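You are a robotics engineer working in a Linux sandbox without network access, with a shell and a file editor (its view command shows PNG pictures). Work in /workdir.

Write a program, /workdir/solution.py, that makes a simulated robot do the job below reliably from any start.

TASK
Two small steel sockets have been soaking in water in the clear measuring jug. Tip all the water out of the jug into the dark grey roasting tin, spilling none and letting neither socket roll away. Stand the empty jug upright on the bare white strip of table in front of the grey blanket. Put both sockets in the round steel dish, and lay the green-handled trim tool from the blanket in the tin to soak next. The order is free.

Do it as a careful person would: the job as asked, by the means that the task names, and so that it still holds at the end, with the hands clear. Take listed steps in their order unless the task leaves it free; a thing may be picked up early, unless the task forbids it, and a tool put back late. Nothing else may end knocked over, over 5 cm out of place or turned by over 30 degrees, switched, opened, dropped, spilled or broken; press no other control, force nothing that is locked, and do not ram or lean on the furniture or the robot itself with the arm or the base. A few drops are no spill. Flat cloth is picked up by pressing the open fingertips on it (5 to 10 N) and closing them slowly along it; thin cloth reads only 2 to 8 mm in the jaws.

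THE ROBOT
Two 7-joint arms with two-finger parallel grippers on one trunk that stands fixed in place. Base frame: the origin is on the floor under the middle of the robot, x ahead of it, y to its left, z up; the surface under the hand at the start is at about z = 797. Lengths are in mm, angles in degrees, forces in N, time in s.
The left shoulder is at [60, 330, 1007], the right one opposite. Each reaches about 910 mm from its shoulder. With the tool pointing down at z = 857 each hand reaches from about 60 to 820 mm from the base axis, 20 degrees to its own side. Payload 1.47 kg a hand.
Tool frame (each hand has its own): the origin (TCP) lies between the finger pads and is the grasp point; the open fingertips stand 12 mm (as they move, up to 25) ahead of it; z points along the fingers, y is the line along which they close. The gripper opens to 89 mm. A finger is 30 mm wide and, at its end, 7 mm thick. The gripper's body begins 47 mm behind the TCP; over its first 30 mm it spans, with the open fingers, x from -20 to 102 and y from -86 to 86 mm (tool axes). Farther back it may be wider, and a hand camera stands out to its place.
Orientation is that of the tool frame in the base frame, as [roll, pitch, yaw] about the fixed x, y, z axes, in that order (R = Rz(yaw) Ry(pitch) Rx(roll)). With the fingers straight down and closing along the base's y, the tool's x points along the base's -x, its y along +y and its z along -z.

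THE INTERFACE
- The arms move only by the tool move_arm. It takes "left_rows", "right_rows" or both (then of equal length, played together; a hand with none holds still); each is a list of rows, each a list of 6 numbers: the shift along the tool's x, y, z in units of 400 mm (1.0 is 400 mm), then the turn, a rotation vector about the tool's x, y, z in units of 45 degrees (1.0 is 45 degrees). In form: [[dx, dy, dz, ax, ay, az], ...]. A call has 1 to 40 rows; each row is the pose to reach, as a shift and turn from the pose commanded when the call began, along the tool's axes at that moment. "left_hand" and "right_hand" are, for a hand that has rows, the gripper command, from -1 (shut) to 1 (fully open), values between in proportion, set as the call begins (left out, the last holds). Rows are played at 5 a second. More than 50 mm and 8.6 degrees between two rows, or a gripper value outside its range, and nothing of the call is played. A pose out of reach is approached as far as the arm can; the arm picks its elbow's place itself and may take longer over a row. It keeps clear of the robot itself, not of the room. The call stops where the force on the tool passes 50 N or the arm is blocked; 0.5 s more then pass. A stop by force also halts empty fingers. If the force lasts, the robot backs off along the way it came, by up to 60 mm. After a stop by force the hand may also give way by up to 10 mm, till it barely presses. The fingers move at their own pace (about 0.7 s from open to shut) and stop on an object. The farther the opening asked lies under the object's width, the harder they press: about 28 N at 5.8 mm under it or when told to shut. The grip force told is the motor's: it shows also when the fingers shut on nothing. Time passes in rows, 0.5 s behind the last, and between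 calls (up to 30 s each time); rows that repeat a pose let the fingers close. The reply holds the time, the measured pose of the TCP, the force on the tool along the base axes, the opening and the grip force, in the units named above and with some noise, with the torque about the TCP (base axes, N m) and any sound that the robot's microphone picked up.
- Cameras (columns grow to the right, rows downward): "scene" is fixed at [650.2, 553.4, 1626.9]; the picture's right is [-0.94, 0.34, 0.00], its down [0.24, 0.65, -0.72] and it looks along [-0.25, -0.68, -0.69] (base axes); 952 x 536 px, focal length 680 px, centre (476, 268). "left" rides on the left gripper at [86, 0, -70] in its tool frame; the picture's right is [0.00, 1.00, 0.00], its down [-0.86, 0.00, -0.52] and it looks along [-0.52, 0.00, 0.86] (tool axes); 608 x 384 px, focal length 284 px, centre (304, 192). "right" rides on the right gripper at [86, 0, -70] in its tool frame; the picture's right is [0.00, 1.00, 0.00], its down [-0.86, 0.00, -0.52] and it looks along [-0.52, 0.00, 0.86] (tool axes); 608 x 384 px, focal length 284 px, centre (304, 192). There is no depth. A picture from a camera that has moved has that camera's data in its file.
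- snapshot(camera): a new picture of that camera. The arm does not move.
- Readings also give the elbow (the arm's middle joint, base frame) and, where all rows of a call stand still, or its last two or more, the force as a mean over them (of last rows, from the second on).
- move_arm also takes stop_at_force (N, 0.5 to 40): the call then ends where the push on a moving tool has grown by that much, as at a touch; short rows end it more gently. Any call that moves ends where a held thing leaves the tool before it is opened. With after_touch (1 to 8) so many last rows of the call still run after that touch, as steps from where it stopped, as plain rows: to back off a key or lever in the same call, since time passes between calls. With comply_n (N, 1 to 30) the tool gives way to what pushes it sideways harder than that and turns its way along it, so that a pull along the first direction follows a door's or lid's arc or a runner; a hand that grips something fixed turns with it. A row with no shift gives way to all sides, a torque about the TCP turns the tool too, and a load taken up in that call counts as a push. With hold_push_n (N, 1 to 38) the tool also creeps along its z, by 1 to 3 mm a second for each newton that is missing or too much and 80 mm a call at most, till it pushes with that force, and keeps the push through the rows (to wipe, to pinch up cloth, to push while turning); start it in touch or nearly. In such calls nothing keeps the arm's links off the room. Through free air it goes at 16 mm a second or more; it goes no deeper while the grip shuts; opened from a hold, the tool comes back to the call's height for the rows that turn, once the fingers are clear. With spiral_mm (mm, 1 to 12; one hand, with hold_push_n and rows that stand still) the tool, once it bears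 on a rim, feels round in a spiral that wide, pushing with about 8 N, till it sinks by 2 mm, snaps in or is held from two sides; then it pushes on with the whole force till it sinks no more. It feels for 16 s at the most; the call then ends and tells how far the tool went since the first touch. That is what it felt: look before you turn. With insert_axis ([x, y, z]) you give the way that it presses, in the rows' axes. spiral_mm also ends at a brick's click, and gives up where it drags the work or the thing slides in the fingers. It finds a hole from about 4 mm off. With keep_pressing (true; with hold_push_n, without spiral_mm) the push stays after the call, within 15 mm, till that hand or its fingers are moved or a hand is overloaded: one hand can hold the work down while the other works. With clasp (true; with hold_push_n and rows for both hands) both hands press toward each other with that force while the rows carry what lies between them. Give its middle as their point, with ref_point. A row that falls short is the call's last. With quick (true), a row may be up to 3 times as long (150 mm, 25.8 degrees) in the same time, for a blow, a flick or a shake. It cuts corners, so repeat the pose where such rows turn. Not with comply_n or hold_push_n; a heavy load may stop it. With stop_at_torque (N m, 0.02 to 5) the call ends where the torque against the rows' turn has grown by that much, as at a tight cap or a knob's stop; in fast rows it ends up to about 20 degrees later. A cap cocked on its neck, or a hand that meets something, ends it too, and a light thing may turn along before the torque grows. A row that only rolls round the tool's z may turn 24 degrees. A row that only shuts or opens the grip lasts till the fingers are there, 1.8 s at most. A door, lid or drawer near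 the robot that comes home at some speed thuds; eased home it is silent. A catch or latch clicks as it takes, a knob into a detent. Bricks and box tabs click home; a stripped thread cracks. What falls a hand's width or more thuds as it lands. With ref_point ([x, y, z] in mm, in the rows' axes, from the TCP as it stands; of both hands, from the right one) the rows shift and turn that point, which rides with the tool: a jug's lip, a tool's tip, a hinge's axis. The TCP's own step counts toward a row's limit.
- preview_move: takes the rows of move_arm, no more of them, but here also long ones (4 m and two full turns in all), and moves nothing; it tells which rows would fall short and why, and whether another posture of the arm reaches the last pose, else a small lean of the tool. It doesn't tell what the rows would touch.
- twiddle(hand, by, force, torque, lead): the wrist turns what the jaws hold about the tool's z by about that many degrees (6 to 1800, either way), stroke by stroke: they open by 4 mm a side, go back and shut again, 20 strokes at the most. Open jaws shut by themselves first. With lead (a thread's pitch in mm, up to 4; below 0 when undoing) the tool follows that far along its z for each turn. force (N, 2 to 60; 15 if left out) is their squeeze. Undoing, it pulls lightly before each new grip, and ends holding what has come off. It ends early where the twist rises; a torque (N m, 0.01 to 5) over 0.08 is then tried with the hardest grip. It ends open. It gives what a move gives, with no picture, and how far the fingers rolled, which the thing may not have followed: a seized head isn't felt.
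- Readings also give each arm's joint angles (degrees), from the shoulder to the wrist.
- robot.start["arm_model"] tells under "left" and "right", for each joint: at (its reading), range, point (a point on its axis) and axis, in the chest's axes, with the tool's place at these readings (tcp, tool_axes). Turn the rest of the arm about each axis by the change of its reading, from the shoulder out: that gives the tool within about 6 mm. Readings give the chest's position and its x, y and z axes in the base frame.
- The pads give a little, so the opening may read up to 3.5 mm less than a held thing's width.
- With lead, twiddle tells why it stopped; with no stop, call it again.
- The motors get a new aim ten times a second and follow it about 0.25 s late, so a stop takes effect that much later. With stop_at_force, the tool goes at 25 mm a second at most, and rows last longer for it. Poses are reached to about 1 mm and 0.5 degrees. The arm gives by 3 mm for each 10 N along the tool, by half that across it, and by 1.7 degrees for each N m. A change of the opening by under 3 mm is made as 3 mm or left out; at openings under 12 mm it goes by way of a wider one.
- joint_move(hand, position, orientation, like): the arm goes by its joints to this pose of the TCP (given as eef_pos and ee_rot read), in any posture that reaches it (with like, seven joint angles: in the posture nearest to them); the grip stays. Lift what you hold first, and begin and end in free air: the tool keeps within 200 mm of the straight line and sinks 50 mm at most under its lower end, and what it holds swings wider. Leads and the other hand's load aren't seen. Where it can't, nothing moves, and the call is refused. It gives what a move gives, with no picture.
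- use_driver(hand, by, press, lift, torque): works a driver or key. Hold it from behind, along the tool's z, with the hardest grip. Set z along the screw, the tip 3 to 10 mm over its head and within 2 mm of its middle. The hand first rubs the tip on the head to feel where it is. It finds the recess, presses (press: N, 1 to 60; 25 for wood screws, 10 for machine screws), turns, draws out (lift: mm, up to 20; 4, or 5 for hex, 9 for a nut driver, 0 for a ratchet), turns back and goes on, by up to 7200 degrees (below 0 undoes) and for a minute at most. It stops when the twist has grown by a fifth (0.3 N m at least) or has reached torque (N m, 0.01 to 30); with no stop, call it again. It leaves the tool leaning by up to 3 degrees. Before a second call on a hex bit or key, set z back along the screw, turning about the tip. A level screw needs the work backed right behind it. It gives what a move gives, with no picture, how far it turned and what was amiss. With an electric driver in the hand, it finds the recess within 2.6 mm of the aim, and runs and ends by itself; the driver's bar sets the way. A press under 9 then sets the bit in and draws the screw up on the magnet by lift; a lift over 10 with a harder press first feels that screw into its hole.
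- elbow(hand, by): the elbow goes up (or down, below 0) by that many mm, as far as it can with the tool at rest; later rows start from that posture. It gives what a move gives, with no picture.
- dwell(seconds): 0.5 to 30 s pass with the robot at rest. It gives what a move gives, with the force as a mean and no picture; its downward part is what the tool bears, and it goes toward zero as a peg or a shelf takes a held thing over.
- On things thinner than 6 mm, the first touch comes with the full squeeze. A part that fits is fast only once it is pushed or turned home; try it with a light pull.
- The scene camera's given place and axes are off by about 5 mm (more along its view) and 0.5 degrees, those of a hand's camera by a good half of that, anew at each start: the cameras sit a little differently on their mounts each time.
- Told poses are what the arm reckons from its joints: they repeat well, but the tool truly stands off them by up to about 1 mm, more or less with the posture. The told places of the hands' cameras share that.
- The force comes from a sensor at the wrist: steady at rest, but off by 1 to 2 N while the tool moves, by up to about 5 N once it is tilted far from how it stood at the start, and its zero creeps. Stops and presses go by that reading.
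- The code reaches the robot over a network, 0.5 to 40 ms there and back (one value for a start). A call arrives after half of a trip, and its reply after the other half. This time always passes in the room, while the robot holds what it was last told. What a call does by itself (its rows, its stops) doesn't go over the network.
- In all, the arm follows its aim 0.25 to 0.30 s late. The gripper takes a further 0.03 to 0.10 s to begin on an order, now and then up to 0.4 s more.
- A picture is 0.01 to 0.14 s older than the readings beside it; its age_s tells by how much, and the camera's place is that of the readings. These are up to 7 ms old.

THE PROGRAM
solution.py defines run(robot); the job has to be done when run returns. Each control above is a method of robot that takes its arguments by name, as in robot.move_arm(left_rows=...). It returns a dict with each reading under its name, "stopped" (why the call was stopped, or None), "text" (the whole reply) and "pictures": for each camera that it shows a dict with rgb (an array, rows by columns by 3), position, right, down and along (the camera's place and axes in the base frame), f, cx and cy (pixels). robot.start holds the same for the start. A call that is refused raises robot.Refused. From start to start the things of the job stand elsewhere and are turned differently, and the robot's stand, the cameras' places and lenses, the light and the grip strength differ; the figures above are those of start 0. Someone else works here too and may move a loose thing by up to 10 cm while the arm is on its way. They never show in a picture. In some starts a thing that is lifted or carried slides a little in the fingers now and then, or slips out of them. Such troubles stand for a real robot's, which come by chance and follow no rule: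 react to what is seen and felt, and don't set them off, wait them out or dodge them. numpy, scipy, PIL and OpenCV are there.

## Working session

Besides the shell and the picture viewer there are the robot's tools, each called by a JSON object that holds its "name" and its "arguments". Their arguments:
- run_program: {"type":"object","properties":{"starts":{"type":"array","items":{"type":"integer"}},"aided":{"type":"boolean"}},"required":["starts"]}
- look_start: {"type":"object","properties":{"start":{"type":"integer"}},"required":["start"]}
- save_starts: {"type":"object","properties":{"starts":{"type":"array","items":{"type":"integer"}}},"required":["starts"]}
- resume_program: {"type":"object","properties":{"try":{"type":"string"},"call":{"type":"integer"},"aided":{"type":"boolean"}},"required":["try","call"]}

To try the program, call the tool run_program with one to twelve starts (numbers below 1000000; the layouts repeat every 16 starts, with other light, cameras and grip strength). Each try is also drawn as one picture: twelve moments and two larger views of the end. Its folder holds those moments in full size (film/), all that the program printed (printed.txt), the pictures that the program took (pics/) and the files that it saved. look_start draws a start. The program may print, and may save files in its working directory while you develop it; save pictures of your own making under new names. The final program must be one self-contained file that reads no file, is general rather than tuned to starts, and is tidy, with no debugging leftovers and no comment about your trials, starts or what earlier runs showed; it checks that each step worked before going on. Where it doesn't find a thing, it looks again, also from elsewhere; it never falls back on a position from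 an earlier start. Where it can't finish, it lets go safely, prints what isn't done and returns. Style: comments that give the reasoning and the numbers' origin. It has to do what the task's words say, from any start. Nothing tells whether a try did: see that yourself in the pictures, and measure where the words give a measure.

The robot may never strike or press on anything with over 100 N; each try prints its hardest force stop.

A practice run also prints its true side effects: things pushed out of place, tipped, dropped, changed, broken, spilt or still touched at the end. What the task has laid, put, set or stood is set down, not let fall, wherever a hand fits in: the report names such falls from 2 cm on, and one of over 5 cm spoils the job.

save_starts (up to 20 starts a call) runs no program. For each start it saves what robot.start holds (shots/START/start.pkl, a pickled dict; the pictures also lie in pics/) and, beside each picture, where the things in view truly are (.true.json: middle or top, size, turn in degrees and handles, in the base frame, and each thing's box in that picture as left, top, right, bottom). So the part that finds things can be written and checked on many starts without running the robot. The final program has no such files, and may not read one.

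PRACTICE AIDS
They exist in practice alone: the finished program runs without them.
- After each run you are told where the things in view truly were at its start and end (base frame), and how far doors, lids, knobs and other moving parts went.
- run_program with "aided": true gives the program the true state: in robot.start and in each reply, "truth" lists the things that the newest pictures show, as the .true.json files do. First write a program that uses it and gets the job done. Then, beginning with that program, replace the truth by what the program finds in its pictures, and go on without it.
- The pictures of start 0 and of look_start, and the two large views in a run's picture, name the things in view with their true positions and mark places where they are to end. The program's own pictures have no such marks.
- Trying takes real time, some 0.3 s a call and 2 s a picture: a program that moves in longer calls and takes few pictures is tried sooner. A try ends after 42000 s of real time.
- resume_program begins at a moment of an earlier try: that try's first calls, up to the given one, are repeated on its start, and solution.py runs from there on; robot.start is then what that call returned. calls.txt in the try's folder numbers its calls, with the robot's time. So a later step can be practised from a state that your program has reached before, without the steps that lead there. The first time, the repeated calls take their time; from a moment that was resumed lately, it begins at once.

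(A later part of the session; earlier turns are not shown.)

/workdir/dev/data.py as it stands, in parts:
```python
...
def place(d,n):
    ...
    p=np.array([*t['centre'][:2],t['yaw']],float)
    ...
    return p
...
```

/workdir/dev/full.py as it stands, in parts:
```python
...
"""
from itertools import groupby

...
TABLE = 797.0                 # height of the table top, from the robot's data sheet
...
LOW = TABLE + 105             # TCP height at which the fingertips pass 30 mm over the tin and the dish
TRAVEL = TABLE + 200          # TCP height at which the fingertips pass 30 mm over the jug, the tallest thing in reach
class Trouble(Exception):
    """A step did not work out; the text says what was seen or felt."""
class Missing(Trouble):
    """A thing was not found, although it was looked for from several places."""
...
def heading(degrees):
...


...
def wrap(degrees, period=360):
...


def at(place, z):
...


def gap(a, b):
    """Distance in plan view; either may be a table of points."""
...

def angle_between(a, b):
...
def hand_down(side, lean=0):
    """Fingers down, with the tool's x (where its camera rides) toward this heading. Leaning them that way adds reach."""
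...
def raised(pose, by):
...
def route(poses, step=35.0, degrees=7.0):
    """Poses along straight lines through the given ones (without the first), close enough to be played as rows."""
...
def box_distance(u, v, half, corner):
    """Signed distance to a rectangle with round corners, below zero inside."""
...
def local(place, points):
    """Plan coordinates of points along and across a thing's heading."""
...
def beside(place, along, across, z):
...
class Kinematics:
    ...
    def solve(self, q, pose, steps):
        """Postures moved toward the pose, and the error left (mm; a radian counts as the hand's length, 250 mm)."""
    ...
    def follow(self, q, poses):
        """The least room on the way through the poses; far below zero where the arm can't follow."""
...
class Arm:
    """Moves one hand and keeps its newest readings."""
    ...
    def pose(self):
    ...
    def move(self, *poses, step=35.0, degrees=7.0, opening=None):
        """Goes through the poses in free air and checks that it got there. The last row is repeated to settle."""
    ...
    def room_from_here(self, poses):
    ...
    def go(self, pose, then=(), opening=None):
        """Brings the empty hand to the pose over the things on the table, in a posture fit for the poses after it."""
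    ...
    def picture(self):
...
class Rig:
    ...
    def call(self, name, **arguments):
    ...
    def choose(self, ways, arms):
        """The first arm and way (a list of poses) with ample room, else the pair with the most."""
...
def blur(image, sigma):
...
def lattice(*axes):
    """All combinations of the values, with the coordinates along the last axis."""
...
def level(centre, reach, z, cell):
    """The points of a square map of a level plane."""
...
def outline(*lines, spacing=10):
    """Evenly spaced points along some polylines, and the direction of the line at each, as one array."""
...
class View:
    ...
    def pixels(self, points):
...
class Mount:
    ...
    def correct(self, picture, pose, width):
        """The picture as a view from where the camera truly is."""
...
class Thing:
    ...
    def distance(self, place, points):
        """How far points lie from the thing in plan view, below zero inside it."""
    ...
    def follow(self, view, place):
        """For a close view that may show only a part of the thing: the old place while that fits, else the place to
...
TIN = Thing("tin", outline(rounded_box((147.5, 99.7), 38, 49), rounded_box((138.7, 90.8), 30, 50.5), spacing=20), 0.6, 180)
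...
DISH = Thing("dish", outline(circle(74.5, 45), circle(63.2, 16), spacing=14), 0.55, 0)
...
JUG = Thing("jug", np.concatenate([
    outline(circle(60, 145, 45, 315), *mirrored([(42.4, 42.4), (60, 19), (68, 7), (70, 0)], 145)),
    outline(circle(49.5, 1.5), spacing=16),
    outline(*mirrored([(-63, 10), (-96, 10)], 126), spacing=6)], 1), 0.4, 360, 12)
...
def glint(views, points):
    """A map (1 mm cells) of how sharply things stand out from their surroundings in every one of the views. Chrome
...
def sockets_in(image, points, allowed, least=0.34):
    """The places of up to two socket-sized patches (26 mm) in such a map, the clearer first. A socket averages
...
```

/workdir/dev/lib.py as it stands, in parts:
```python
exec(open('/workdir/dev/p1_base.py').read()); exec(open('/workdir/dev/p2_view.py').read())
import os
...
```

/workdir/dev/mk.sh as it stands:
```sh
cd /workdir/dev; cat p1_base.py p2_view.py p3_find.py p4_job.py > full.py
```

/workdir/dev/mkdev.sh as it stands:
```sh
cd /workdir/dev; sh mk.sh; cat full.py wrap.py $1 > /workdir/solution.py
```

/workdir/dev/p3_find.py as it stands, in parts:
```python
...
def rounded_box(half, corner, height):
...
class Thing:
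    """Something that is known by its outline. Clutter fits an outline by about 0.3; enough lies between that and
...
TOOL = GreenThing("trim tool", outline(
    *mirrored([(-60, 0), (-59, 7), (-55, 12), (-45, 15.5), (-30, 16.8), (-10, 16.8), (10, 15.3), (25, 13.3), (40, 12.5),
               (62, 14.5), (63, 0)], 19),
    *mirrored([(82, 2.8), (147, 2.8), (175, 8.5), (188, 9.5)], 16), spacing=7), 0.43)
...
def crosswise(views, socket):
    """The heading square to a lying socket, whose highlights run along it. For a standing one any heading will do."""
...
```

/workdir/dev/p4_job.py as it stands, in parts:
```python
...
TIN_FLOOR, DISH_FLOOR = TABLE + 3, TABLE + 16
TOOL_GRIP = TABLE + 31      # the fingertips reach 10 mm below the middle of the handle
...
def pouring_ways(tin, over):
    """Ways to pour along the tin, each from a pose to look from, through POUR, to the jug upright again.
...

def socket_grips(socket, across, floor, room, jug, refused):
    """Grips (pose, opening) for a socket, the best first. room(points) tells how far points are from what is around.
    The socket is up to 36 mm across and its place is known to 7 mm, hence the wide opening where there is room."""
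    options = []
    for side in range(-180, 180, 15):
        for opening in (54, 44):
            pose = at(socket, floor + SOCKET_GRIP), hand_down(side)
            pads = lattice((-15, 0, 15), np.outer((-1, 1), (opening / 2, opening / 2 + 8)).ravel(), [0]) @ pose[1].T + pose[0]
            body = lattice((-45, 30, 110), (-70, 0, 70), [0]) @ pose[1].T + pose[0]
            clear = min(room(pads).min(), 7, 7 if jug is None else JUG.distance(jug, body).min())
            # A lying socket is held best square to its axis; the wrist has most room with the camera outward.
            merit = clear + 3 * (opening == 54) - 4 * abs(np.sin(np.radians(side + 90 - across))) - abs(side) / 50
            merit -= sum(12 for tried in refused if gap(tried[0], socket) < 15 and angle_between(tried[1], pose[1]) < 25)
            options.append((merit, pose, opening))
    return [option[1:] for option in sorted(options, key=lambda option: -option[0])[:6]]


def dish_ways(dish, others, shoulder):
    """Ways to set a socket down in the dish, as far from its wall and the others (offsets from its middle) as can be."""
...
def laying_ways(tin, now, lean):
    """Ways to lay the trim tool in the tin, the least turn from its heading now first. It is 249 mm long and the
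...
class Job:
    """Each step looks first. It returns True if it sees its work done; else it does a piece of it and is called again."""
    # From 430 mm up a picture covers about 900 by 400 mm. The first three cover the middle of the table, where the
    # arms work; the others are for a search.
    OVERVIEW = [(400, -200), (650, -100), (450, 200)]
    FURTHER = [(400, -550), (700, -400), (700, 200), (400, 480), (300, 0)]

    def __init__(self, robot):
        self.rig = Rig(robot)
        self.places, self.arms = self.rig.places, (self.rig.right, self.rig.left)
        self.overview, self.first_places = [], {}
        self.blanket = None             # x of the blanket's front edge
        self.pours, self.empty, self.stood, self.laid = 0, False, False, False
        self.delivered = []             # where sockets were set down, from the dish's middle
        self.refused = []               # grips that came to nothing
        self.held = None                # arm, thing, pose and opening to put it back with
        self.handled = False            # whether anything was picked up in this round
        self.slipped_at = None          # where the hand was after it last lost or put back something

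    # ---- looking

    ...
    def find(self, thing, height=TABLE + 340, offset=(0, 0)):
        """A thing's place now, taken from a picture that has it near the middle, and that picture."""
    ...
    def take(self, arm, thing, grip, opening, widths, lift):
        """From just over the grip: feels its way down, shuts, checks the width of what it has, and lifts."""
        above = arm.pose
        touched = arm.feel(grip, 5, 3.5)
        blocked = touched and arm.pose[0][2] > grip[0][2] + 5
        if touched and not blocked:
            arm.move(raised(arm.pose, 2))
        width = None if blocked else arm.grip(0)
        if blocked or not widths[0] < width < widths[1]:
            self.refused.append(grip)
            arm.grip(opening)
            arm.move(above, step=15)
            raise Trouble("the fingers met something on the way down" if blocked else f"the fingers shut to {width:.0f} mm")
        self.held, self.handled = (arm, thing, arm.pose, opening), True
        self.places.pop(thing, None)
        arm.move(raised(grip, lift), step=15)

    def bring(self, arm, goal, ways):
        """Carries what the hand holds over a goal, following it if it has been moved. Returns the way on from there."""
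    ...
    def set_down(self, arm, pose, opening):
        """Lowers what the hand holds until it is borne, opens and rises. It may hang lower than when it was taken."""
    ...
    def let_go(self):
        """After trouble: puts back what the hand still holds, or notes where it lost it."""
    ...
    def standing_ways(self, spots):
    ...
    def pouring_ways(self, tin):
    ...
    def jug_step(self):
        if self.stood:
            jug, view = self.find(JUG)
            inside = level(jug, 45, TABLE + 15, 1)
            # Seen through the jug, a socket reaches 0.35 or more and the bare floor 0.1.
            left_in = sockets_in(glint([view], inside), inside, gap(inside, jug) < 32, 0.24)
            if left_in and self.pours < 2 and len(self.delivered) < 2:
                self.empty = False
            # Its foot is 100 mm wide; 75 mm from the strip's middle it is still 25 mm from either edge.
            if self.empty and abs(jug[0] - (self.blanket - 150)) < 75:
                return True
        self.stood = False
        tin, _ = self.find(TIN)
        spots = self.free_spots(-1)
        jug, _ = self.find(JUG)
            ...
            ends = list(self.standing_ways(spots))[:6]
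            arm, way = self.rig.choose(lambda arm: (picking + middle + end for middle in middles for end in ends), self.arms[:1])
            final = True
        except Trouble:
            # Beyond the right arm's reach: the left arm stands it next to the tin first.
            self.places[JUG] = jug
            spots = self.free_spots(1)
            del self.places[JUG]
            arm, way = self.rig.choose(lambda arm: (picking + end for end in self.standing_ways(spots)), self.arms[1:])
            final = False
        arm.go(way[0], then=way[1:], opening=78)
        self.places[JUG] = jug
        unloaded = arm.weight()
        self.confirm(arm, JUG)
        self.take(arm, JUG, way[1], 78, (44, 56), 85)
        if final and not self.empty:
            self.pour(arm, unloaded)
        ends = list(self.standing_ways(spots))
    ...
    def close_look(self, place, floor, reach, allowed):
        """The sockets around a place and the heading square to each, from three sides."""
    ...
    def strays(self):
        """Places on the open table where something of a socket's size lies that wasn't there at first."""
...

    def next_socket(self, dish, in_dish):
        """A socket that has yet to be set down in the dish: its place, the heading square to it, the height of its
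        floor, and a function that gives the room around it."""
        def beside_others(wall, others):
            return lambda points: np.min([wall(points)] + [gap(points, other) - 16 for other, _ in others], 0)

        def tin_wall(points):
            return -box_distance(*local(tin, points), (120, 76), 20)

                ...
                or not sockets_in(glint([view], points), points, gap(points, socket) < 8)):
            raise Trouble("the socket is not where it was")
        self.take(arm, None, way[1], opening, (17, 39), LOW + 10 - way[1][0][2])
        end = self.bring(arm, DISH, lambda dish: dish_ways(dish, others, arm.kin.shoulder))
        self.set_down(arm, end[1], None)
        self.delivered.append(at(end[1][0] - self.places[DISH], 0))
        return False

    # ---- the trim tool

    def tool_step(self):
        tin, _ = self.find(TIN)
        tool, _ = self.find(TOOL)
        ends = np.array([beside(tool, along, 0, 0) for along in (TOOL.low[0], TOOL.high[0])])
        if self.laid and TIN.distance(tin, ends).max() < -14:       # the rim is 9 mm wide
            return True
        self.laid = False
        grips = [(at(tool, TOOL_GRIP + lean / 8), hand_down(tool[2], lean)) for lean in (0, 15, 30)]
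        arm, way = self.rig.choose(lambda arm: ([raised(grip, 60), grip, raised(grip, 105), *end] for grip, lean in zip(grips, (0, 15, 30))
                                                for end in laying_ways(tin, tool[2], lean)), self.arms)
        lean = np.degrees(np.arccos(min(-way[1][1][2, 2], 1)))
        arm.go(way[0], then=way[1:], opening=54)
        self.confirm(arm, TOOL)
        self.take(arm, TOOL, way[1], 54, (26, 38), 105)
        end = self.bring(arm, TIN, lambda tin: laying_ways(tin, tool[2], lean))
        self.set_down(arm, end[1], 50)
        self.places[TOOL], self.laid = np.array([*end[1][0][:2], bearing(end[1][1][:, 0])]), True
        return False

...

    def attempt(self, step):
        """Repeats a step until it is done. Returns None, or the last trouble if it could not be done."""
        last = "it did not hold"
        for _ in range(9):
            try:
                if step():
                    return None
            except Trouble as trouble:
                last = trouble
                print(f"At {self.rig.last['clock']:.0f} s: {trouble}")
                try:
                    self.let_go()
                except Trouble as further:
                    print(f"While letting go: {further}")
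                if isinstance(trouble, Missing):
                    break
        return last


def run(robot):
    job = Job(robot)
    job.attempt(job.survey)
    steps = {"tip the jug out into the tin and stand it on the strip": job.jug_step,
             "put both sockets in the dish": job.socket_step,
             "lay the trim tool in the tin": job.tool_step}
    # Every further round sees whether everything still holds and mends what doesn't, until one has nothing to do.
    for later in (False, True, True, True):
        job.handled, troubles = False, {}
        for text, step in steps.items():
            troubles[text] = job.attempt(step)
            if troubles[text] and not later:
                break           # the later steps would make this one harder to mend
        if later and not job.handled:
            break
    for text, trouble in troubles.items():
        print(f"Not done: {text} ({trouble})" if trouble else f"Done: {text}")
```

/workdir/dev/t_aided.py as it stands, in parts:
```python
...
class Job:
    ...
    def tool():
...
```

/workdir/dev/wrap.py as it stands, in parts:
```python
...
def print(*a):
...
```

```bash
cd /workdir; cp dev/p4_job.py dev/p4_job_014.py; python - <<'EOF'
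import re
p='dev/p4_job.py'; s=open(p).read()
def rep(a,b):
    global s
    assert s.count(a)==1,(s.count(a),a)
    s=s.replace(a,b)
i=s.index("    def next_socket("); j=s.index("    # ---- the trim tool")
s=s[:i]+'''    def socket_in_tin(self):
        """A socket's place, the heading square to it, the height of its floor and a function for the room around it."""
        tin, _ = self.find(TIN)

        def wall(points):
            return -box_distance(*local(tin, points), (120, 76), 20)

        def room(points):
            return np.min([wall(points)] + [gap(points, other) - 16 for other, _ in found[1:]], 0)

        # Once the trim tool lies there, its steel would be taken for sockets.
        found = [] if self.laid else self.close_look(tin, TIN_FLOOR, 160, lambda points: wall(points) > 8)
        return (*found[0], TIN_FLOOR, room) if found else None

    def socket_on_table(self):
        """The same for a socket that has got onto the open table."""
        def room(points):
            return np.min([thing.distance(place, points) for thing, place in self.places.items()], 0)

        for stray in self.strays():
            found = self.close_look(at(stray, 0), TABLE + 2, 50, lambda points: gap(points, stray) < 15)
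            if found:
                return *found[0], TABLE + 2, room
        raise Missing("no further socket was found in the tin or on the table")

    def sockets_in_dish(self):
        """The dish's place and the places of the sockets in it."""
        # Seen at a slant, a standing socket shows its dark side against the dish's bright floor.
        dish, view = self.find(DISH, TABLE + 290, (-90, -50))
        points = level(dish, 70, DISH_FLOOR + 11, 1)
        found = sockets_in(glint([view], points) * (gap(points, dish) < 58), points, gap(points, dish) < 50)
        # One picture may miss a socket or take a shadow for one, so a count that would change the plan is checked.
        if len(found) < min(self.delivered, 2) or (len(found) > self.delivered and self.slipped_at is not None):
            close = self.close_look(dish, DISH_FLOOR, 70, lambda points: gap(points, dish) < 50)
            found = [socket for socket, _ in close] or found
        return dish, found

    def socket_step(self):
        dish, in_dish = self.sockets_in_dish()
        if len(in_dish) == 2 and self.delivered >= 2:
            return True
        found = self.socket_in_tin()
        if found is None and len(in_dish) == 2 and self.slipped_at is not None:
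            self.delivered = 2          # one has slipped out of the fingers into the dish, where it belongs
            return True
        socket, across, floor, room = found or self.socket_on_table()
        others = [at(other - dish, 0) for other in in_dish]
        grips = socket_grips(socket, across, floor, room, self.places.get(JUG), self.tried)

        def ways(arm):
            for grip, _ in grips:
                for end in dish_ways(dish, others, arm.kin.shoulder):
                    yield [(at(socket, TRAVEL), grip[1]), grip, (at(socket, LOW + 10), grip[1]), *end]

        arm, way = self.rig.choose(ways, self.arms)
        opening = next(opening for grip, opening in grips if grip is way[1])
        self.tried.append(way[1])
        arm.go(raised(way[1], 60), then=way[1:], opening=opening)
        # The last look before the grip. The socket goes along if the tin is moved, so both are checked.
        view, points = arm.picture(), level(socket, 50, socket[2], 1)
        pushed = TIN.follow(view, self.places[TIN]) if floor == TIN_FLOOR else None
        if (pushed is not None and pushed is not self.places[TIN]
                or not sockets_in(glint([view], points), points, gap(points, socket) < 8)):
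            raise Trouble("the socket is not where it was")
        self.take(arm, None, way[1], opening, (17, 39), LOW + 10 - way[1][0][2])
        end = self.bring(arm, DISH, lambda dish: dish_ways(dish, others, arm.kin.shoulder))
        self.set_down(arm, end[1], None)
        self.delivered += 1
        return False

'''+s[j:]
rep('''        self.delivered = []             # where sockets were set down, from the dish's middle
        self.refused = []               # grips that came to nothing
''','''        self.delivered = 0              # how many sockets have been put in the dish
        self.tried = []                 # the grips that were tried on sockets
''')
rep("            self.refused.append(grip)\n","")
rep("len(self.delivered) < 2","self.delivered < 2")
rep("def socket_grips(socket, across, floor, room, jug, refused):","def socket_grips(socket, across, floor, room, jug, tried):")
rep('''            merit -= sum(12 for tried in refused if gap(tried[0], socket) < 15 and angle_between(tried[1], pose[1]) < 25)
''','''            # A grip that was tried at this place has come to nothing, since the socket still lies there.
            merit -= sum(12 for p, r in tried if gap(p, socket) < 15 and angle_between(r, pose[1]) < 25)
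''')
i=s.index("    def attempt("); j=s.index("def run(robot)")
s=s[:i]+'''    def attempt(self, step):
        """Repeats a step until it sees its work done. Returns None, or the last trouble if it could not be done."""
        while self.spent[step] < self.TRIES:
            try:
                if step():
                    return None
                self.spent[step] += 1
            except Trouble as trouble:
                self.spent[step] += 1
                self.troubles[step] = trouble
                print(f"At {self.rig.last['clock']:.0f} s: {trouble}")
                try:
                    self.let_go()
                except Trouble as further:
                    print(f"While letting go: {further}")
                if isinstance(trouble, Missing):
                    break
        return self.troubles.get(step, "it did not hold")


'''+s[j:]
rep('''    FURTHER = [(400, -550), (700, -400), (700, 200), (400, 480), (300, 0)]
''','''    FURTHER = [(400, -550), (700, -400), (700, 200), (400, 480), (300, 0)]
    TRIES = 8           # for each step; it needs three at most when nothing goes wrong
''')
rep('''        self.slipped_at = None          # where the hand was after it last lost or put back something
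''','''        self.slipped_at = None          # where the hand was after it last lost or put back something
        self.spent, self.troubles = Counter(), {}       # for each step: the tries it has used, and its last trouble
''')
open(p,'w').write(s)
p='dev/p1_base.py'; s=open(p).read()
rep("from itertools import groupby","from collections import Counter\nfrom itertools import groupby")
open(p,'w').write(s)
EOF
sh dev/mk.sh; python -m pyflakes dev/full.py 2>&1 | head; awk 'length>120{print FILENAME": "FNR": "$0}' dev/p[1-3]*.py dev/p4_job.py
```

```text
python3.13: No module named pyflakes
dev/p1_base.py: 66:     """Fingers down, with the tool's x (where its camera rides) toward this heading. Leaning them that way adds reach."""
dev/p1_base.py: 138:             dq = np.degrees(jt @ np.linalg.solve(jt.transpose(0, 2, 1) @ jt + 1e-3 * np.eye(6), error[..., None]))[..., 0]
dev/p1_base.py: 156:             d = np.hypot(np.maximum(thing.distance(place, balls), 0), np.maximum(balls[..., 2] - TABLE - thing.height, 0))
dev/p1_base.py: 212:             rows = [[*(r0.T @ (p - p0) / 400).tolist(), *(Rotation.from_matrix(r0.T @ r).as_rotvec(degrees=True) / 45).tolist()]
dev/p1_base.py: 304:         return self.mount.correct(self.rig.call("snapshot", camera=self.hand)["pictures"][self.hand], self.pose, self.width)
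dev/p2_view.py: 83:         cv2.fillConvexPoly(self.clear, cv2.convexHull(np.int32(self.pixels(corners).reshape(-1, 2).clip(-9999, 9999))), 0)
dev/p2_view.py: 108:             self.edge_maps[sigma] = blur(np.dstack([strength * np.cos(angle), strength * np.sin(angle), self.clear]), sigma)
dev/p2_view.py: 124:     FINGER = outline([(15, 52.6, -28), (15, 52.6, -10)], [(15, 51.6, -6), (15, 51.6, 8)], [(15, 50.5, 9.7), (15, 46.5, 9.7)],
dev/p3_find.py: 66: TIN = Thing("tin", outline(rounded_box((147.5, 99.7), 38, 49), rounded_box((138.7, 90.8), 30, 50.5), spacing=20), 0.6, 180)
dev/p3_find.py: 143:     """Whether the table is seen to be bare under a jug at this place. Shadows and stains keep over half its brightness."""
dev/p4_job.py: 58:             pads = lattice((-15, 0, 15), np.outer((-1, 1), (opening / 2, opening / 2 + 8)).ravel(), [0]) @ pose[1].T + pose[0]
dev/p4_job.py: 70:     """Ways to set a socket down in the dish, as far from its wall and the others (offsets from its middle) as can be."""
dev/p4_job.py: 93:     """Each step looks first. It returns True if it sees its work done; else it does a piece of it and is called again."""
dev/p4_job.py: 183:             raise Trouble("the fingers met something on the way down" if blocked else f"the fingers shut to {width:.0f} mm")
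dev/p4_job.py: 261:                     # Where it is to stay, it gets some more room; on the left it has to be within the right arm's reach.
dev/p4_job.py: 272:         return pouring_ways(tin, 35 if self.pours or self.laid else 0)       # the sockets and the handle are lower than that
dev/p4_job.py: 308:             arm, way = self.rig.choose(lambda arm: (picking + middle + end for middle in middles for end in ends), self.arms[:1])
dev/p4_job.py: 338:         offsets = [beside((0, 0, wrap(place[2] - 90, 180) + 90), *offset, 0) for offset in ((70, -20), (-70, -20), (0, 20))]
dev/p4_job.py: 341:         return [(socket, crosswise(views, socket)) for socket in sockets_in(glint(views, points), points, allowed(points))]
dev/p4_job.py: 433:         arm, way = self.rig.choose(lambda arm: ([raised(grip, 60), grip, raised(grip, 105), *end] for grip, lean in zip(grips, (0, 15, 30))
```

```bash
cd /workdir; python - <<'EOF'
def edit(p, pairs):
    s=open(p).read()
    for a,b in pairs:
        assert s.count(a)==1,(p,s.count(a),a)
        s=s.replace(a,b)
    open(p,'w').write(s)
edit('dev/p1_base.py',[
('''    """Fingers down, with the tool's x (where its camera rides) toward this heading. Leaning them that way adds reach."""''',
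 '''    """Fingers down, with the tool's x (where its camera rides) toward this heading. A lean that way adds reach."""'''),
('''            dq = np.degrees(jt @ np.linalg.solve(jt.transpose(0, 2, 1) @ jt + 1e-3 * np.eye(6), error[..., None]))[..., 0]
''','''            damped = jt.transpose(0, 2, 1) @ jt + 1e-3 * np.eye(6)
            dq = np.degrees(jt @ np.linalg.solve(damped, error[..., None]))[..., 0]
'''),
('''            d = np.hypot(np.maximum(thing.distance(place, balls), 0), np.maximum(balls[..., 2] - TABLE - thing.height, 0))
''','''            over = np.maximum(balls[..., 2] - TABLE - thing.height, 0)
            d = np.hypot(np.maximum(thing.distance(place, balls), 0), over)
'''),
('''            rows = [[*(r0.T @ (p - p0) / 400).tolist(), *(Rotation.from_matrix(r0.T @ r).as_rotvec(degrees=True) / 45).tolist()]
                    for p, r in poses[i:i + 40]]
''','''            rows = [np.r_[r0.T @ (p - p0) / 400, Rotation.from_matrix(r0.T @ r).as_rotvec(degrees=True) / 45].tolist()
                    for p, r in poses[i:i + 40]]
'''),
('''        return self.mount.correct(self.rig.call("snapshot", camera=self.hand)["pictures"][self.hand], self.pose, self.width)
''','''        picture = self.rig.call("snapshot", camera=self.hand)["pictures"][self.hand]
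        return self.mount.correct(picture, self.pose, self.width)
'''),
])
edit('dev/p2_view.py',[
('''        cv2.fillConvexPoly(self.clear, cv2.convexHull(np.int32(self.pixels(corners).reshape(-1, 2).clip(-9999, 9999))), 0)
''','''        hull = cv2.convexHull(np.int32(self.pixels(corners).reshape(-1, 2).clip(-9999, 9999)))
        cv2.fillConvexPoly(self.clear, hull, 0)
'''),
('''            self.edge_maps[sigma] = blur(np.dstack([strength * np.cos(angle), strength * np.sin(angle), self.clear]), sigma)
''','''            layers = [strength * np.cos(angle), strength * np.sin(angle), self.clear]
            self.edge_maps[sigma] = blur(np.dstack(layers), sigma)
'''),
('''    FINGER = outline([(15, 52.6, -28), (15, 52.6, -10)], [(15, 51.6, -6), (15, 51.6, 8)], [(15, 50.5, 9.7), (15, 46.5, 9.7)],
                     [(11, 44.35, 10), (-11, 44.35, 10)], [(-14.5, 44.35, 6), (-14.5, 44.35, -24)], spacing=1.5)
''','''    FINGER = outline([(15, 52.6, -28), (15, 52.6, -10)], [(15, 51.6, -6), (15, 51.6, 8)],
                     [(15, 50.5, 9.7), (15, 46.5, 9.7)], [(11, 44.35, 10), (-11, 44.35, 10)],
                     [(-14.5, 44.35, 6), (-14.5, 44.35, -24)], spacing=1.5)
'''),
])
edit('dev/p3_find.py',[
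('''TIN = Thing("tin", outline(rounded_box((147.5, 99.7), 38, 49), rounded_box((138.7, 90.8), 30, 50.5), spacing=20), 0.6, 180)
''','''TIN = Thing("tin", outline(rounded_box((147.5, 99.7), 38, 49),
                           rounded_box((138.7, 90.8), 30, 50.5), spacing=20), 0.6, 180)
'''),
('''    """Whether the table is seen to be bare under a jug at this place. Shadows and stains keep over half its brightness."""''',
 '''    """Whether the table is seen bare under a jug at this place. Shadows and stains keep over half its brightness."""'''),
])
edit('dev/p4_job.py',[
('''            pads = lattice((-15, 0, 15), np.outer((-1, 1), (opening / 2, opening / 2 + 8)).ravel(), [0]) @ pose[1].T + pose[0]
''','''            faces = np.outer((-1, 1), (opening / 2, opening / 2 + 8)).ravel()
            pads = lattice((-15, 0, 15), faces, [0]) @ pose[1].T + pose[0]
'''),
('''    """Ways to set a socket down in the dish, as far from its wall and the others (offsets from its middle) as can be."""''',
 '''    """Ways to set a socket down in the dish, well away from its wall and the others (offsets from its middle)."""'''),
('''    """Each step looks first. It returns True if it sees its work done; else it does a piece of it and is called again."""''',
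 '''    """Each step looks first. It returns True if it sees its work done; else it does a piece and is called again."""'''),
('''            raise Trouble("the fingers met something on the way down" if blocked else f"the fingers shut to {width:.0f} mm")
''','''            raise Trouble("the fingers met something too early" if blocked else f"the fingers shut to {width:.0f} mm")
'''),
('''                    # Where it is to stay, it gets some more room; on the left it has to be within the right arm's reach.
''','''                    # Where it is to stay it gets some more room; on the left the right arm has to reach it.
'''),
('''        return pouring_ways(tin, 35 if self.pours or self.laid else 0)       # the sockets and the handle are lower than that
''','''        # The sockets and the trim tool's handle, should they lie in the tin already, are less than 35 mm high.
        return pouring_ways(tin, 35 if self.pours or self.laid else 0)
'''),
('''            arm, way = self.rig.choose(lambda arm: (picking + middle + end for middle in middles for end in ends), self.arms[:1])
''','''            ways = [picking + middle + end for middle in middles for end in ends]
            arm, way = self.rig.choose(lambda arm: ways, [self.rig.right])
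'''),
('''            arm, way = self.rig.choose(lambda arm: (picking + end for end in self.standing_ways(spots)), self.arms[1:])
''','''            ways = [picking + end for end in self.standing_ways(spots)]
            arm, way = self.rig.choose(lambda arm: ways, [self.rig.left])
'''),
('''        offsets = [beside((0, 0, wrap(place[2] - 90, 180) + 90), *offset, 0) for offset in ((70, -20), (-70, -20), (0, 20))]
''','''        lengthwise = 0, 0, wrap(place[2] - 90, 180) + 90
        offsets = [beside(lengthwise, *offset, 0) for offset in ((70, -20), (-70, -20), (0, 20))]
'''),
('''        return [(socket, crosswise(views, socket)) for socket in sockets_in(glint(views, points), points, allowed(points))]
''','''        sockets = sockets_in(glint(views, points), points, allowed(points))
        return [(socket, crosswise(views, socket)) for socket in sockets]
'''),
('''        grips = [(at(tool, TOOL_GRIP + lean / 8), hand_down(tool[2], lean)) for lean in (0, 15, 30)]
        arm, way = self.rig.choose(lambda arm: ([raised(grip, 60), grip, raised(grip, 105), *end] for grip, lean in zip(grips, (0, 15, 30))
                                                for end in laying_ways(tin, tool[2], lean)), self.arms)
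''','''
        def ways(_):
            # A leaning finger's corner dips, by 1 mm for each 8 degrees.
            for lean in (0, 15, 30):
                grip = at(tool, TOOL_GRIP + lean / 8), hand_down(tool[2], lean)
                for end in laying_ways(tin, tool[2], lean):
                    yield [raised(grip, 60), grip, raised(grip, 105), *end]

        arm, way = self.rig.choose(ways, self.arms)
'''),
])
EOF
sh dev/mk.sh; awk 'length>120{print FILENAME": "FNR": "$0}' dev/full.py; python -c "
import runpy; g=runpy.run_path('dev/full.py'); print('ok')"; cat dev/k5.py | head -40; sed -n 1,60p dev/x_pour.py
```

```text
ok
import full,time,sys
from full import *
from common import load,truth
from data import place
rng=np.random.default_rng(int(sys.argv[1])); PUSH=float(sys.argv[2])
class Fake:
    Refused=Exception
    def __init__(s,st): s.start=st
for s in range(16):
    st=load(s); T={'T':truth(s)}
    try: P={n:place(T,n) for n in ('tin','jug','dish','tool')}
    except KeyError as e: print(s,'no truth',e); continue
    P['tool'][:2]-=65*heading(P['tool'][2])[:2]; P['jug'][:2]-=2.5*heading(P['jug'][2])[:2]; P['dish'][2]=0
    for n in P: P[n][:2]+=PUSH*heading(rng.uniform(0,360))[:2]
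    j=Job(Fake(st)); j.places.update({TIN:P['tin'],DISH:P['dish'],TOOL:P['tool']}); tin,jug,dish,tool=[P[n] for n in ('tin','jug','dish','tool')]
    j.blanket=T['T']['bare table strip']['top'][0]+152
    spots=[np.array([j.blanket-150,tin[1]-d,90]) for d in (370,345,395,320,420)]
    o=[];t=time.time()
    def ch(name,ways,arms):
        cnt=[0]
        def w(arm):
            for x in ways(arm): cnt[0]+=1; yield x
        try: arm,way=j.rig.choose(w,arms); o.append(f'{name}:{arm.hand[0]}{cnt[0]}/{arm.best_posture(way)[0]:.0f}'); return way
        except Trouble: o.append(name+':FAIL')
    picking=[jug_upright(jug,70),jug_upright(jug),jug_upright(jug,85)]; ends=list(j.standing_ways(spots))[:6]
    if ch('jug',lambda arm:(picking+m+e for m in pouring_ways(tin,0) for e in ends),j.arms[:1]) is None:
        ch('pick',lambda arm:[picking],j.arms[:1])
        sp=[np.array([j.blanket-150,tin[1]+d,90]) for d in range(320,521,25)]
        ch('relay',lambda arm:(picking+e for e in j.standing_ways(sp)),j.arms[1:])
    j.places[JUG]=spots[0]
    for k in range(2):
        so=beside(tin,rng.uniform(-100,100),rng.uniform(-60,60),813)
        G=socket_grips(so,rng.uniform(0,180),TIN_FLOOR,lambda p:-box_distance(*local(tin,p),(120,76),20),spots[0],[])
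        ch('sock',lambda arm:([(at(so,TRAVEL),g[1]),g,(at(so,LOW+10),g[1]),*e] for g,_ in G for e in dish_ways(dish,[],arm.kin.shoulder)),j.arms)
    grips=[(at(tool,TOOL_GRIP+l/8),hand_down(tool[2],l)) for l in (0,15,30)]
    ch('tool',lambda arm:([raised(g,60),g,raised(g,105),*e] for g,l in zip(grips,(0,15,30)) for e in laying_ways(tin,tool[2],l)),j.arms)
    def lk(name,target,height,offset=(0,0)):
        def ways(arm):
            out=unit(at(at(target,0)-arm.kin.shoulder,0))
            for shift in (0,40,-40,80,-80,-160):

import os as _os
_start = int(_os.getcwd().split('start')[-1]) if 'start' in _os.getcwd() else 35
#            ahead slack clear water-deg/row socket-deg/row
_V = {35: (45, 11, 12, 1.25, .6), 51: (56, 5, 8, 1.25, .6), 67: (56, 5, 8, .4, .6), 83: (56, 5, 8, .22, .6), 99: (45, 11, 12, .4, .6),
      115: (56, 5, 8, .4, .6), 131: (56, 5, 8, .7, .6), 147: (56, 5, 8, 1.25, .6)}[_start]
def jug_tipped(tin, toward, tilt, ahead, clear):
    body = np.array([p for h in np.linspace(-SLIDE, 145, 12) for p in circle(50 + max(h, 0) / 14.5, h)] + [JUG_LIP])
    rot = turn(heading(toward + 90), tilt) @ turn(Z, toward)
    lip = at(tin, 0) + heading(toward) * ahead
    points = (body - JUG_LIP) @ rot.T + lip
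    wall = np.clip(TABLE + 50 + 2 * box_distance(*local(tin, points), (138 - _V[1], 92 - _V[1]), 30), TIN_FLOOR, TABLE + 50)
    return jug_held(lip + Z * (wall + clear - points[:, 2]).max() - rot @ JUG_LIP, rot)
def pouring_ways(tin):
    for toward in wrap(tin[2] - 90, 180) + 90 + np.array([0, -12, 12, -180]):
        down = [jug_tipped(tin, toward, tilt, np.interp(tilt, [88, 100], [_V[0], -25]),
                           np.interp(tilt, [0, 35, 55, 78, 88, 106, 118], [55, 15, _V[2], _V[2], 12, 12, 50])) for tilt in TILTS]
        up = [jug_tipped(tin, toward, tilt, 0, 40) for tilt in (100, 80, 60, 40, 20)]
        yield [(down[0][0] + [15, 0, 40], down[0][1]), *down, *up, down[0]]
def _pour(self, arm, unloaded):
    print('FULL', unloaded - arm.weight())
    way = self.bring(arm, TIN, pouring_ways)
    tipping, righting = way[1:1 + len(TILTS)], way[1 + len(TILTS):]
    _log('LIP', [(t, round((p + r @ JUG_HAND.T @ (JUG_LIP - JUG_GRIP))[2] - 800)) for t, (p, r) in zip(TILTS, tipping)])
    for first, last, degrees in ((0, 45, 3), (55, 55, 1.5), (62, 88, _V[3]), (94, 100, 1), (106, 106, _V[4]), (112, 118, 1)):
        arm.move(*tipping[TILTS.index(first):TILTS.index(last) + 1], step=12, degrees=degrees)
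        _log('tilt', last, arm.reading('contact_force'), arm.reading('torque'))
    self.rig.call("dwell", seconds=2)
    self.pours += 1
    arm.move(*righting, step=25, degrees=6)
    print('LEFT', unloaded - arm.weight())
    self.empty = True
Job.pour = _pour
def run(robot):
    print('VARIANT', _start, _V)
    job = Job(robot); job.attempt(job.survey)
    tin, _ = job.find(TIN); tin[2] = wrap(tin[2] - 90, 180) + 90
    def rounds():
        for u, v in ((-210, -150), (-210, 70), (210, 70), (210, -150)):
            t = beside(tin, u * .7, v * .6, 0); job.look(t, TABLE + 320, beside(tin, u, v, 0) - t)
    rounds(); print('TIN', tin)
    def once():
        job.jug_step(); return True
    job.attempt(once)
    rounds()
```

```bash
cd /workdir; cat > dev/x_tooldrop.py <<'EOF'

import os as _os
_start = int(_os.getcwd().split('start')[-1])
_share = {208: 0.0, 209: 1.0, 210: 0.5, 211: 1.0, 212: 0.0, 213: 0.75}[_start]
_F = dict(n=0)
def _pour(self, arm, unloaded):
    self.bring(arm, TIN, self.pouring_ways); self.empty = True; self.pours = 2
Job.pour = _pour
_bring = Job.bring
def _br(self, arm, goal, ways):
    if self.held[1] is TOOL and _F['n'] == 0:
        _F['n'] += 1
        way = max(ways(self.places[goal]), key=lambda way: min(arm.room_from_here(way), Arm.AMPLE - 4))
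        r = route([arm.pose, way[0]], 22, 5)
        k = int(round(_share * len(r)))
        if k: arm.move(r[k - 1], step=22, degrees=5)
        arm.grip(50); arm.grip(0)
        raise Trouble('forced drop')
    return _bring(self, arm, goal, ways)
Job.bring = _br
def run(robot):
    job = Job(robot); job.attempt(job.survey)
    print(job.attempt(job.jug_step))
    print(job.attempt(job.tool_step))
EOF
sh dev/mkdev.sh x_tooldrop.py
```

```text
(no output)
```

{"name": "run_program", "arguments": {"starts": [208,209,210,211,212,213]}}

```text
start 208: the program ran to its end; ended at 137 s after 63 calls; force stops 0; side effects: none; picture: runs/015_start208/film.png
truly, at the start (base frame, mm): measuring jug middle [450.0, 155.0, 869.0], turned -90.0 degrees; roasting tin middle [365.0, -187.0, 822.0], turned -62.0 degrees; bare table strip top [375.0, -250.0, 797.0], turned -90.0 degrees; 17 mm socket middle [470.0, 150.0, 815.0], turned -90.0 degrees; steel parts dish middle [640.0, -20.0, 821.0], turned -90.0 degrees; trim clip tool middle [686.0, -202.0, 813.0], turned -90.0 degrees
truly, at the end (base frame, mm): measuring jug middle [377.0, -572.0, 869.0], turned -88.0 degrees; roasting tin middle [363.0, -184.0, 822.0], turned -62.0 degrees; bare table strip top [375.0, -250.0, 797.0], turned -90.0 degrees; 17 mm socket middle [398.0, -576.0, 815.0], turned -88.0 degrees; steel parts dish middle [640.0, -20.0, 821.0], turned -90.0 degrees; trim clip tool middle [350.0, -176.0, 816.0], turned 141.0 degrees; sponge middle [610.0, 430.0, 813.0]
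truly, parts that move: lockout tail cap turns from 0 (shut) to 90 (open) degrees: 0 at the start, 0 to 0 on the way, 0 at the end; near left captive bolt slides from 0 (shut) to 10 (open) mm: -0 at the start, -0 to -0 on the way, -0 at the end; pliers handle turns from 0 (shut) to 22 (open) degrees: -0 at the start, -0 to -0 on the way, -0 at the end; flashlight button slides from 0 (shut) to 2 (open) mm: -0 at the start, -0 to -0 on the way, -0 at the end
None
At 99 s: forced drop
None

start 209: the program ran to its end; ended at 234 s after 120 calls; force stops 0; side effects: trim tool was dropped, not set down; trim clip tool was let fall 9 cm into its place; picture: runs/015_start209/film.png
truly, at the start (base frame, mm): measuring jug middle [400.0, 155.0, 869.0], turned -90.0 degrees; roasting tin middle [352.0, -292.0, 822.0], turned -81.0 degrees; bare table strip top [325.0, -250.0, 797.0], turned -90.0 degrees; 17 mm socket middle [420.0, 150.0, 815.0], turned -90.0 degrees; steel parts dish middle [590.0, -20.0, 821.0], turned -90.0 degrees; trim clip tool middle [636.0, -202.0, 813.0], turned -90.0 degrees
truly, at the end (base frame, mm): measuring jug middle [329.0, -677.0, 869.0], turned -89.0 degrees; roasting tin middle [350.0, -292.0, 822.0], turned -81.0 degrees; bare table strip top [325.0, -250.0, 797.0], turned -90.0 degrees; 17 mm socket middle [349.0, -682.0, 815.0], turned -89.0 degrees; steel parts dish middle [590.0, -20.0, 821.0], turned -90.0 degrees; trim clip tool middle [353.0, -290.0, 817.0], turned -71.0 degrees; near left captive bolt middle [592.0, -477.0, 847.0], slid to -0.0 (shut 0.0, open 10.0); universal joint middle [655.0, -422.0, 807.0], turned 57.0 degrees; pliers handle middle [661.0, -366.0, 805.0], turned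 to -0.0 degrees (shut 0.0, open 22.0); hose pliers middle [672.0, -348.0, 805.0], turned -90.0 degrees; port gasket middle [631.0, -538.0, 869.0], turned -90.0 degrees; swivel drive middle [663.0, -436.0, 807.0], turned to 0.0 degrees (shut -10.0, open 115.0); magnetic pick-up tool middle [698.0, -375.0, 812.0], turned 140.0 degrees; far left captive bolt middle [695.0, -430.0, 846.0], slid to -0.0 (shut 0.0, open 10.0); port gasket middle [684.0, -488.0, 869.0], turned -90.0 degrees; flashlight middle [656.0, -148.0, 817.0], turned -58.0 degrees
truly, parts that move: lockout tail cap turns from 0 (shut) to 90 (open) degrees: 0 at the start, 0 to 0 on the way, 0 at the end; near left captive bolt slides from 0 (shut) to 10 (open) mm: -0 at the start, -0 to -0 on the way, -0 at the end; flashlight button slides from 0 (shut) to 2 (open) mm: -0 at the start, -0 to -0 on the way, -0 at the end; pliers handle turns from 0 (shut) to 22 (open) degrees: -0 at the start, -0 to -0 on the way, -0 at the end; near second captive bolt slides from 0 (shut) to 10 (open) mm: -0 at the start, -0 to -0 on the way, -0 at the end; near third captive bolt slides from 0 (shut) to 10 (open) mm: -0 at the start, -0 to -0 on the way, -0 at the end; swivel drive turns from -10 (shut) to 115 (open) degrees: 0 at the start, 0 to 0 on the way, 0 at the end; far left captive bolt slides from 0 (shut) to 10 (open) mm: -0 at the start, -0 to -0 on the way, -0 at the end
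None
At 109 s: stopped in row 9 (right hand): the held thing left the tool; the commanded pose is now the measured one
At 134 s: forced drop
At 145 s: the trim tool is not where it was
At 158 s: the trim tool is not where it was
At 174 s: the trim tool is not where it was
At 188 s: the trim tool is not where it was
At 201 s: the trim tool is not where it was
the trim tool is not where it was

start 210: the program ran to its end; ended at 138 s after 65 calls; force stops 0; side effects: none; picture: runs/015_start210/film.png
truly, at the start (base frame, mm): measuring jug middle [500.0, 255.0, 869.0], turned -90.0 degrees; roasting tin middle [486.0, -90.0, 822.0], turned -93.0 degrees; bare table strip top [425.0, -150.0, 797.0], turned -90.0 degrees; 17 mm socket middle [520.0, 250.0, 815.0], turned -90.0 degrees; steel parts dish middle [690.0, 80.0, 821.0], turned -90.0 degrees; trim clip tool middle [736.0, -102.0, 813.0], turned -90.0 degrees
truly, at the end (base frame, mm): measuring jug middle [429.0, -474.0, 869.0], turned -89.0 degrees; roasting tin middle [486.0, -90.0, 822.0], turned -92.0 degrees; bare table strip top [425.0, -150.0, 797.0], turned -90.0 degrees; 17 mm socket middle [449.0, -480.0, 815.0], turned -89.0 degrees; steel parts dish middle [690.0, 80.0, 821.0], turned -90.0 degrees; trim clip tool middle [485.0, -90.0, 814.0], turned -57.0 degrees; flashlight middle [756.0, -48.0, 817.0], turned -58.0 degrees; near left captive bolt middle [692.0, -377.0, 847.0], slid to -0.0 (shut 0.0, open 10.0); hose pliers middle [772.0, -248.0, 805.0], turned -90.0 degrees; pliers handle middle [761.0, -266.0, 805.0], turned to -0.0 degrees (shut 0.0, open 22.0); sponge middle [660.0, 530.0, 813.0]
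truly, parts that move: pliers handle turns from 0 (shut) to 22 (open) degrees: -0 at the start, -0 to -0 on the way, -0 at the end; lockout tail cap turns from 0 (shut) to 90 (open) degrees: 0 at the start, 0 to 0 on the way, 0 at the end; near left captive bolt slides from 0 (shut) to 10 (open) mm: -0 at the start, -0 to -0 on the way, -0 at the end; near second captive bolt slides from 0 (shut) to 10 (open) mm: -0 at the start, -0 to -0 on the way, -0 at the end; near third captive bolt slides from 0 (shut) to 10 (open) mm: -0 at the start, -0 to -0 on the way, -0 at the end; swivel drive turns from -10 (shut) to 115 (open) degrees: 0 at the start, 0 to 0 on the way, 0 at the end; flashlight button slides from 0 (shut) to 2 (open) mm: -0 at the start, -0 to -0 on the way, -0 at the end
None
At 101 s: forced drop
None

start 211: the program ran to its end; ended at 213 s after 107 calls; force stops 0; side effects: none; picture: runs/015_start211/film.png
truly, at the start (base frame, mm): measuring jug middle [500.0, 205.0, 869.0], turned -90.0 degrees; roasting tin middle [393.0, -92.0, 822.0], turned 97.0 degrees; bare table strip top [425.0, -200.0, 797.0], turned -90.0 degrees; 17 mm socket middle [520.0, 200.0, 815.0], turned -90.0 degrees; steel parts dish middle [690.0, 30.0, 821.0], turned -90.0 degrees; trim clip tool middle [736.0, -152.0, 813.0], turned -90.0 degrees
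truly, at the end (base frame, mm): measuring jug middle [423.0, -476.0, 869.0], turned -92.0 degrees; roasting tin middle [379.0, -97.0, 822.0], turned 94.0 degrees; bare table strip top [425.0, -200.0, 797.0], turned -90.0 degrees; 17 mm socket middle [443.0, -482.0, 815.0], turned -91.0 degrees; steel parts dish middle [690.0, 30.0, 821.0], turned -90.0 degrees; trim clip tool middle [380.0, -93.0, 817.0], turned -74.0 degrees
truly, parts that move: lockout tail cap turns from 0 (shut) to 90 (open) degrees: 0 at the start, 0 to 0 on the way, 0 at the end; pliers handle turns from 0 (shut) to 22 (open) degrees: -0 at the start, -0 to -0 on the way, -0 at the end; near left captive bolt slides from 0 (shut) to 10 (open) mm: -0 at the start, -0 to -0 on the way, -0 at the end; swivel drive turns from -10 (shut) to 115 (open) degrees: 0 at the start, 0 to 0 on the way, 0 at the end; flashlight button slides from 0 (shut) to 2 (open) mm: -0 at the start, -0 to -0 on the way, -0 at the end
None
At 106 s: forced drop
At 122 s: the fingers met something too early
At 140 s: the fingers met something too early
At 158 s: the fingers met something too early
At 175 s: the fingers met something too early
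None

start 212: the program ran to its end; ended at 144 s after 65 calls; force stops 0; side effects: none; picture: runs/015_start212/film.png
truly, at the start (base frame, mm): measuring jug middle [450.0, 255.0, 869.0], turned -90.0 degrees; roasting tin middle [321.0, -60.0, 822.0], turned -87.0 degrees; bare table strip top [375.0, -150.0, 797.0], turned -90.0 degrees; 17 mm socket middle [470.0, 250.0, 815.0], turned -90.0 degrees; steel parts dish middle [640.0, 80.0, 821.0], turned -90.0 degrees; trim clip tool middle [686.0, -102.0, 813.0], turned -90.0 degrees; flashlight middle [706.0, -48.0, 817.0], turned -57.0 degrees
truly, at the end (base frame, mm): measuring jug middle [377.0, -443.0, 869.0], turned -89.0 degrees; roasting tin middle [321.0, -60.0, 822.0], turned -87.0 degrees; bare table strip top [375.0, -150.0, 797.0], turned -90.0 degrees; 17 mm socket middle [397.0, -448.0, 815.0], turned -89.0 degrees; steel parts dish middle [640.0, 80.0, 821.0], turned -90.0 degrees; trim clip tool middle [320.0, -59.0, 816.0], turned -110.0 degrees; sponge middle [610.0, 530.0, 813.0]
truly, parts that move: lockout tail cap turns from 0 (shut) to 90 (open) degrees: 0 at the start, 0 to 0 on the way, 0 at the end; pliers handle turns from 0 (shut) to 22 (open) degrees: -0 at the start, -0 to -0 on the way, -0 at the end; swivel drive turns from -10 (shut) to 115 (open) degrees: 0 at the start, 0 to 0 on the way, 0 at the end; far left captive bolt slides from 0 (shut) to 10 (open) mm: -0 at the start, -0 to -0 on the way, -0 at the end; flashlight button slides from 0 (shut) to 2 (open) mm: -0 at the start, -0 to -0 on the way, -0 at the end
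None
At 104 s: forced drop
None

start 213: the program ran to its end; ended at 150 s after 67 calls; force stops 0; side effects: none; picture: runs/015_start213/film.png
truly, at the start (base frame, mm): measuring jug middle [400.0, 205.0, 869.0], turned -90.0 degrees; roasting tin middle [299.0, -177.0, 822.0], turned -85.0 degrees; bare table strip top [325.0, -200.0, 797.0], turned -90.0 degrees; 17 mm socket middle [420.0, 200.0, 815.0], turned -90.0 degrees; steel parts dish middle [590.0, 30.0, 821.0], turned -90.0 degrees; trim clip tool middle [636.0, -152.0, 813.0], turned -90.0 degrees
truly, at the end (base frame, mm): measuring jug middle [329.0, -563.0, 869.0], turned -88.0 degrees; roasting tin middle [299.0, -177.0, 822.0], turned -85.0 degrees; bare table strip top [325.0, -200.0, 797.0], turned -90.0 degrees; 17 mm socket middle [350.0, -568.0, 815.0], turned -88.0 degrees; steel parts dish middle [590.0, 30.0, 821.0], turned -90.0 degrees; trim clip tool middle [298.0, -183.0, 814.0], turned -51.0 degrees; sponge middle [560.0, 480.0, 813.0]
truly, parts that move: near left captive bolt slides from 0 (shut) to 10 (open) mm: -0 at the start, -0 to -0 on the way, -0 at the end; lockout tail cap turns from 0 (shut) to 90 (open) degrees: 0 at the start, 0 to 0 on the way, 0 at the end; flashlight button slides from 0 (shut) to 2 (open) mm: -0 at the start, -0 to -0 on the way, -0 at the end; pliers handle turns from 0 (shut) to 22 (open) degrees: -0 at the start, -0 to -0 on the way, -0 at the end; swivel drive turns from -10 (shut) to 115 (open) degrees: 0 at the start, 0 to 0 on the way, 0 at the end; far left captive bolt slides from 0 (shut) to 10 (open) mm: -0 at the start, -0 to -0 on the way, -0 at the end
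None
At 108 s: forced drop
None
```

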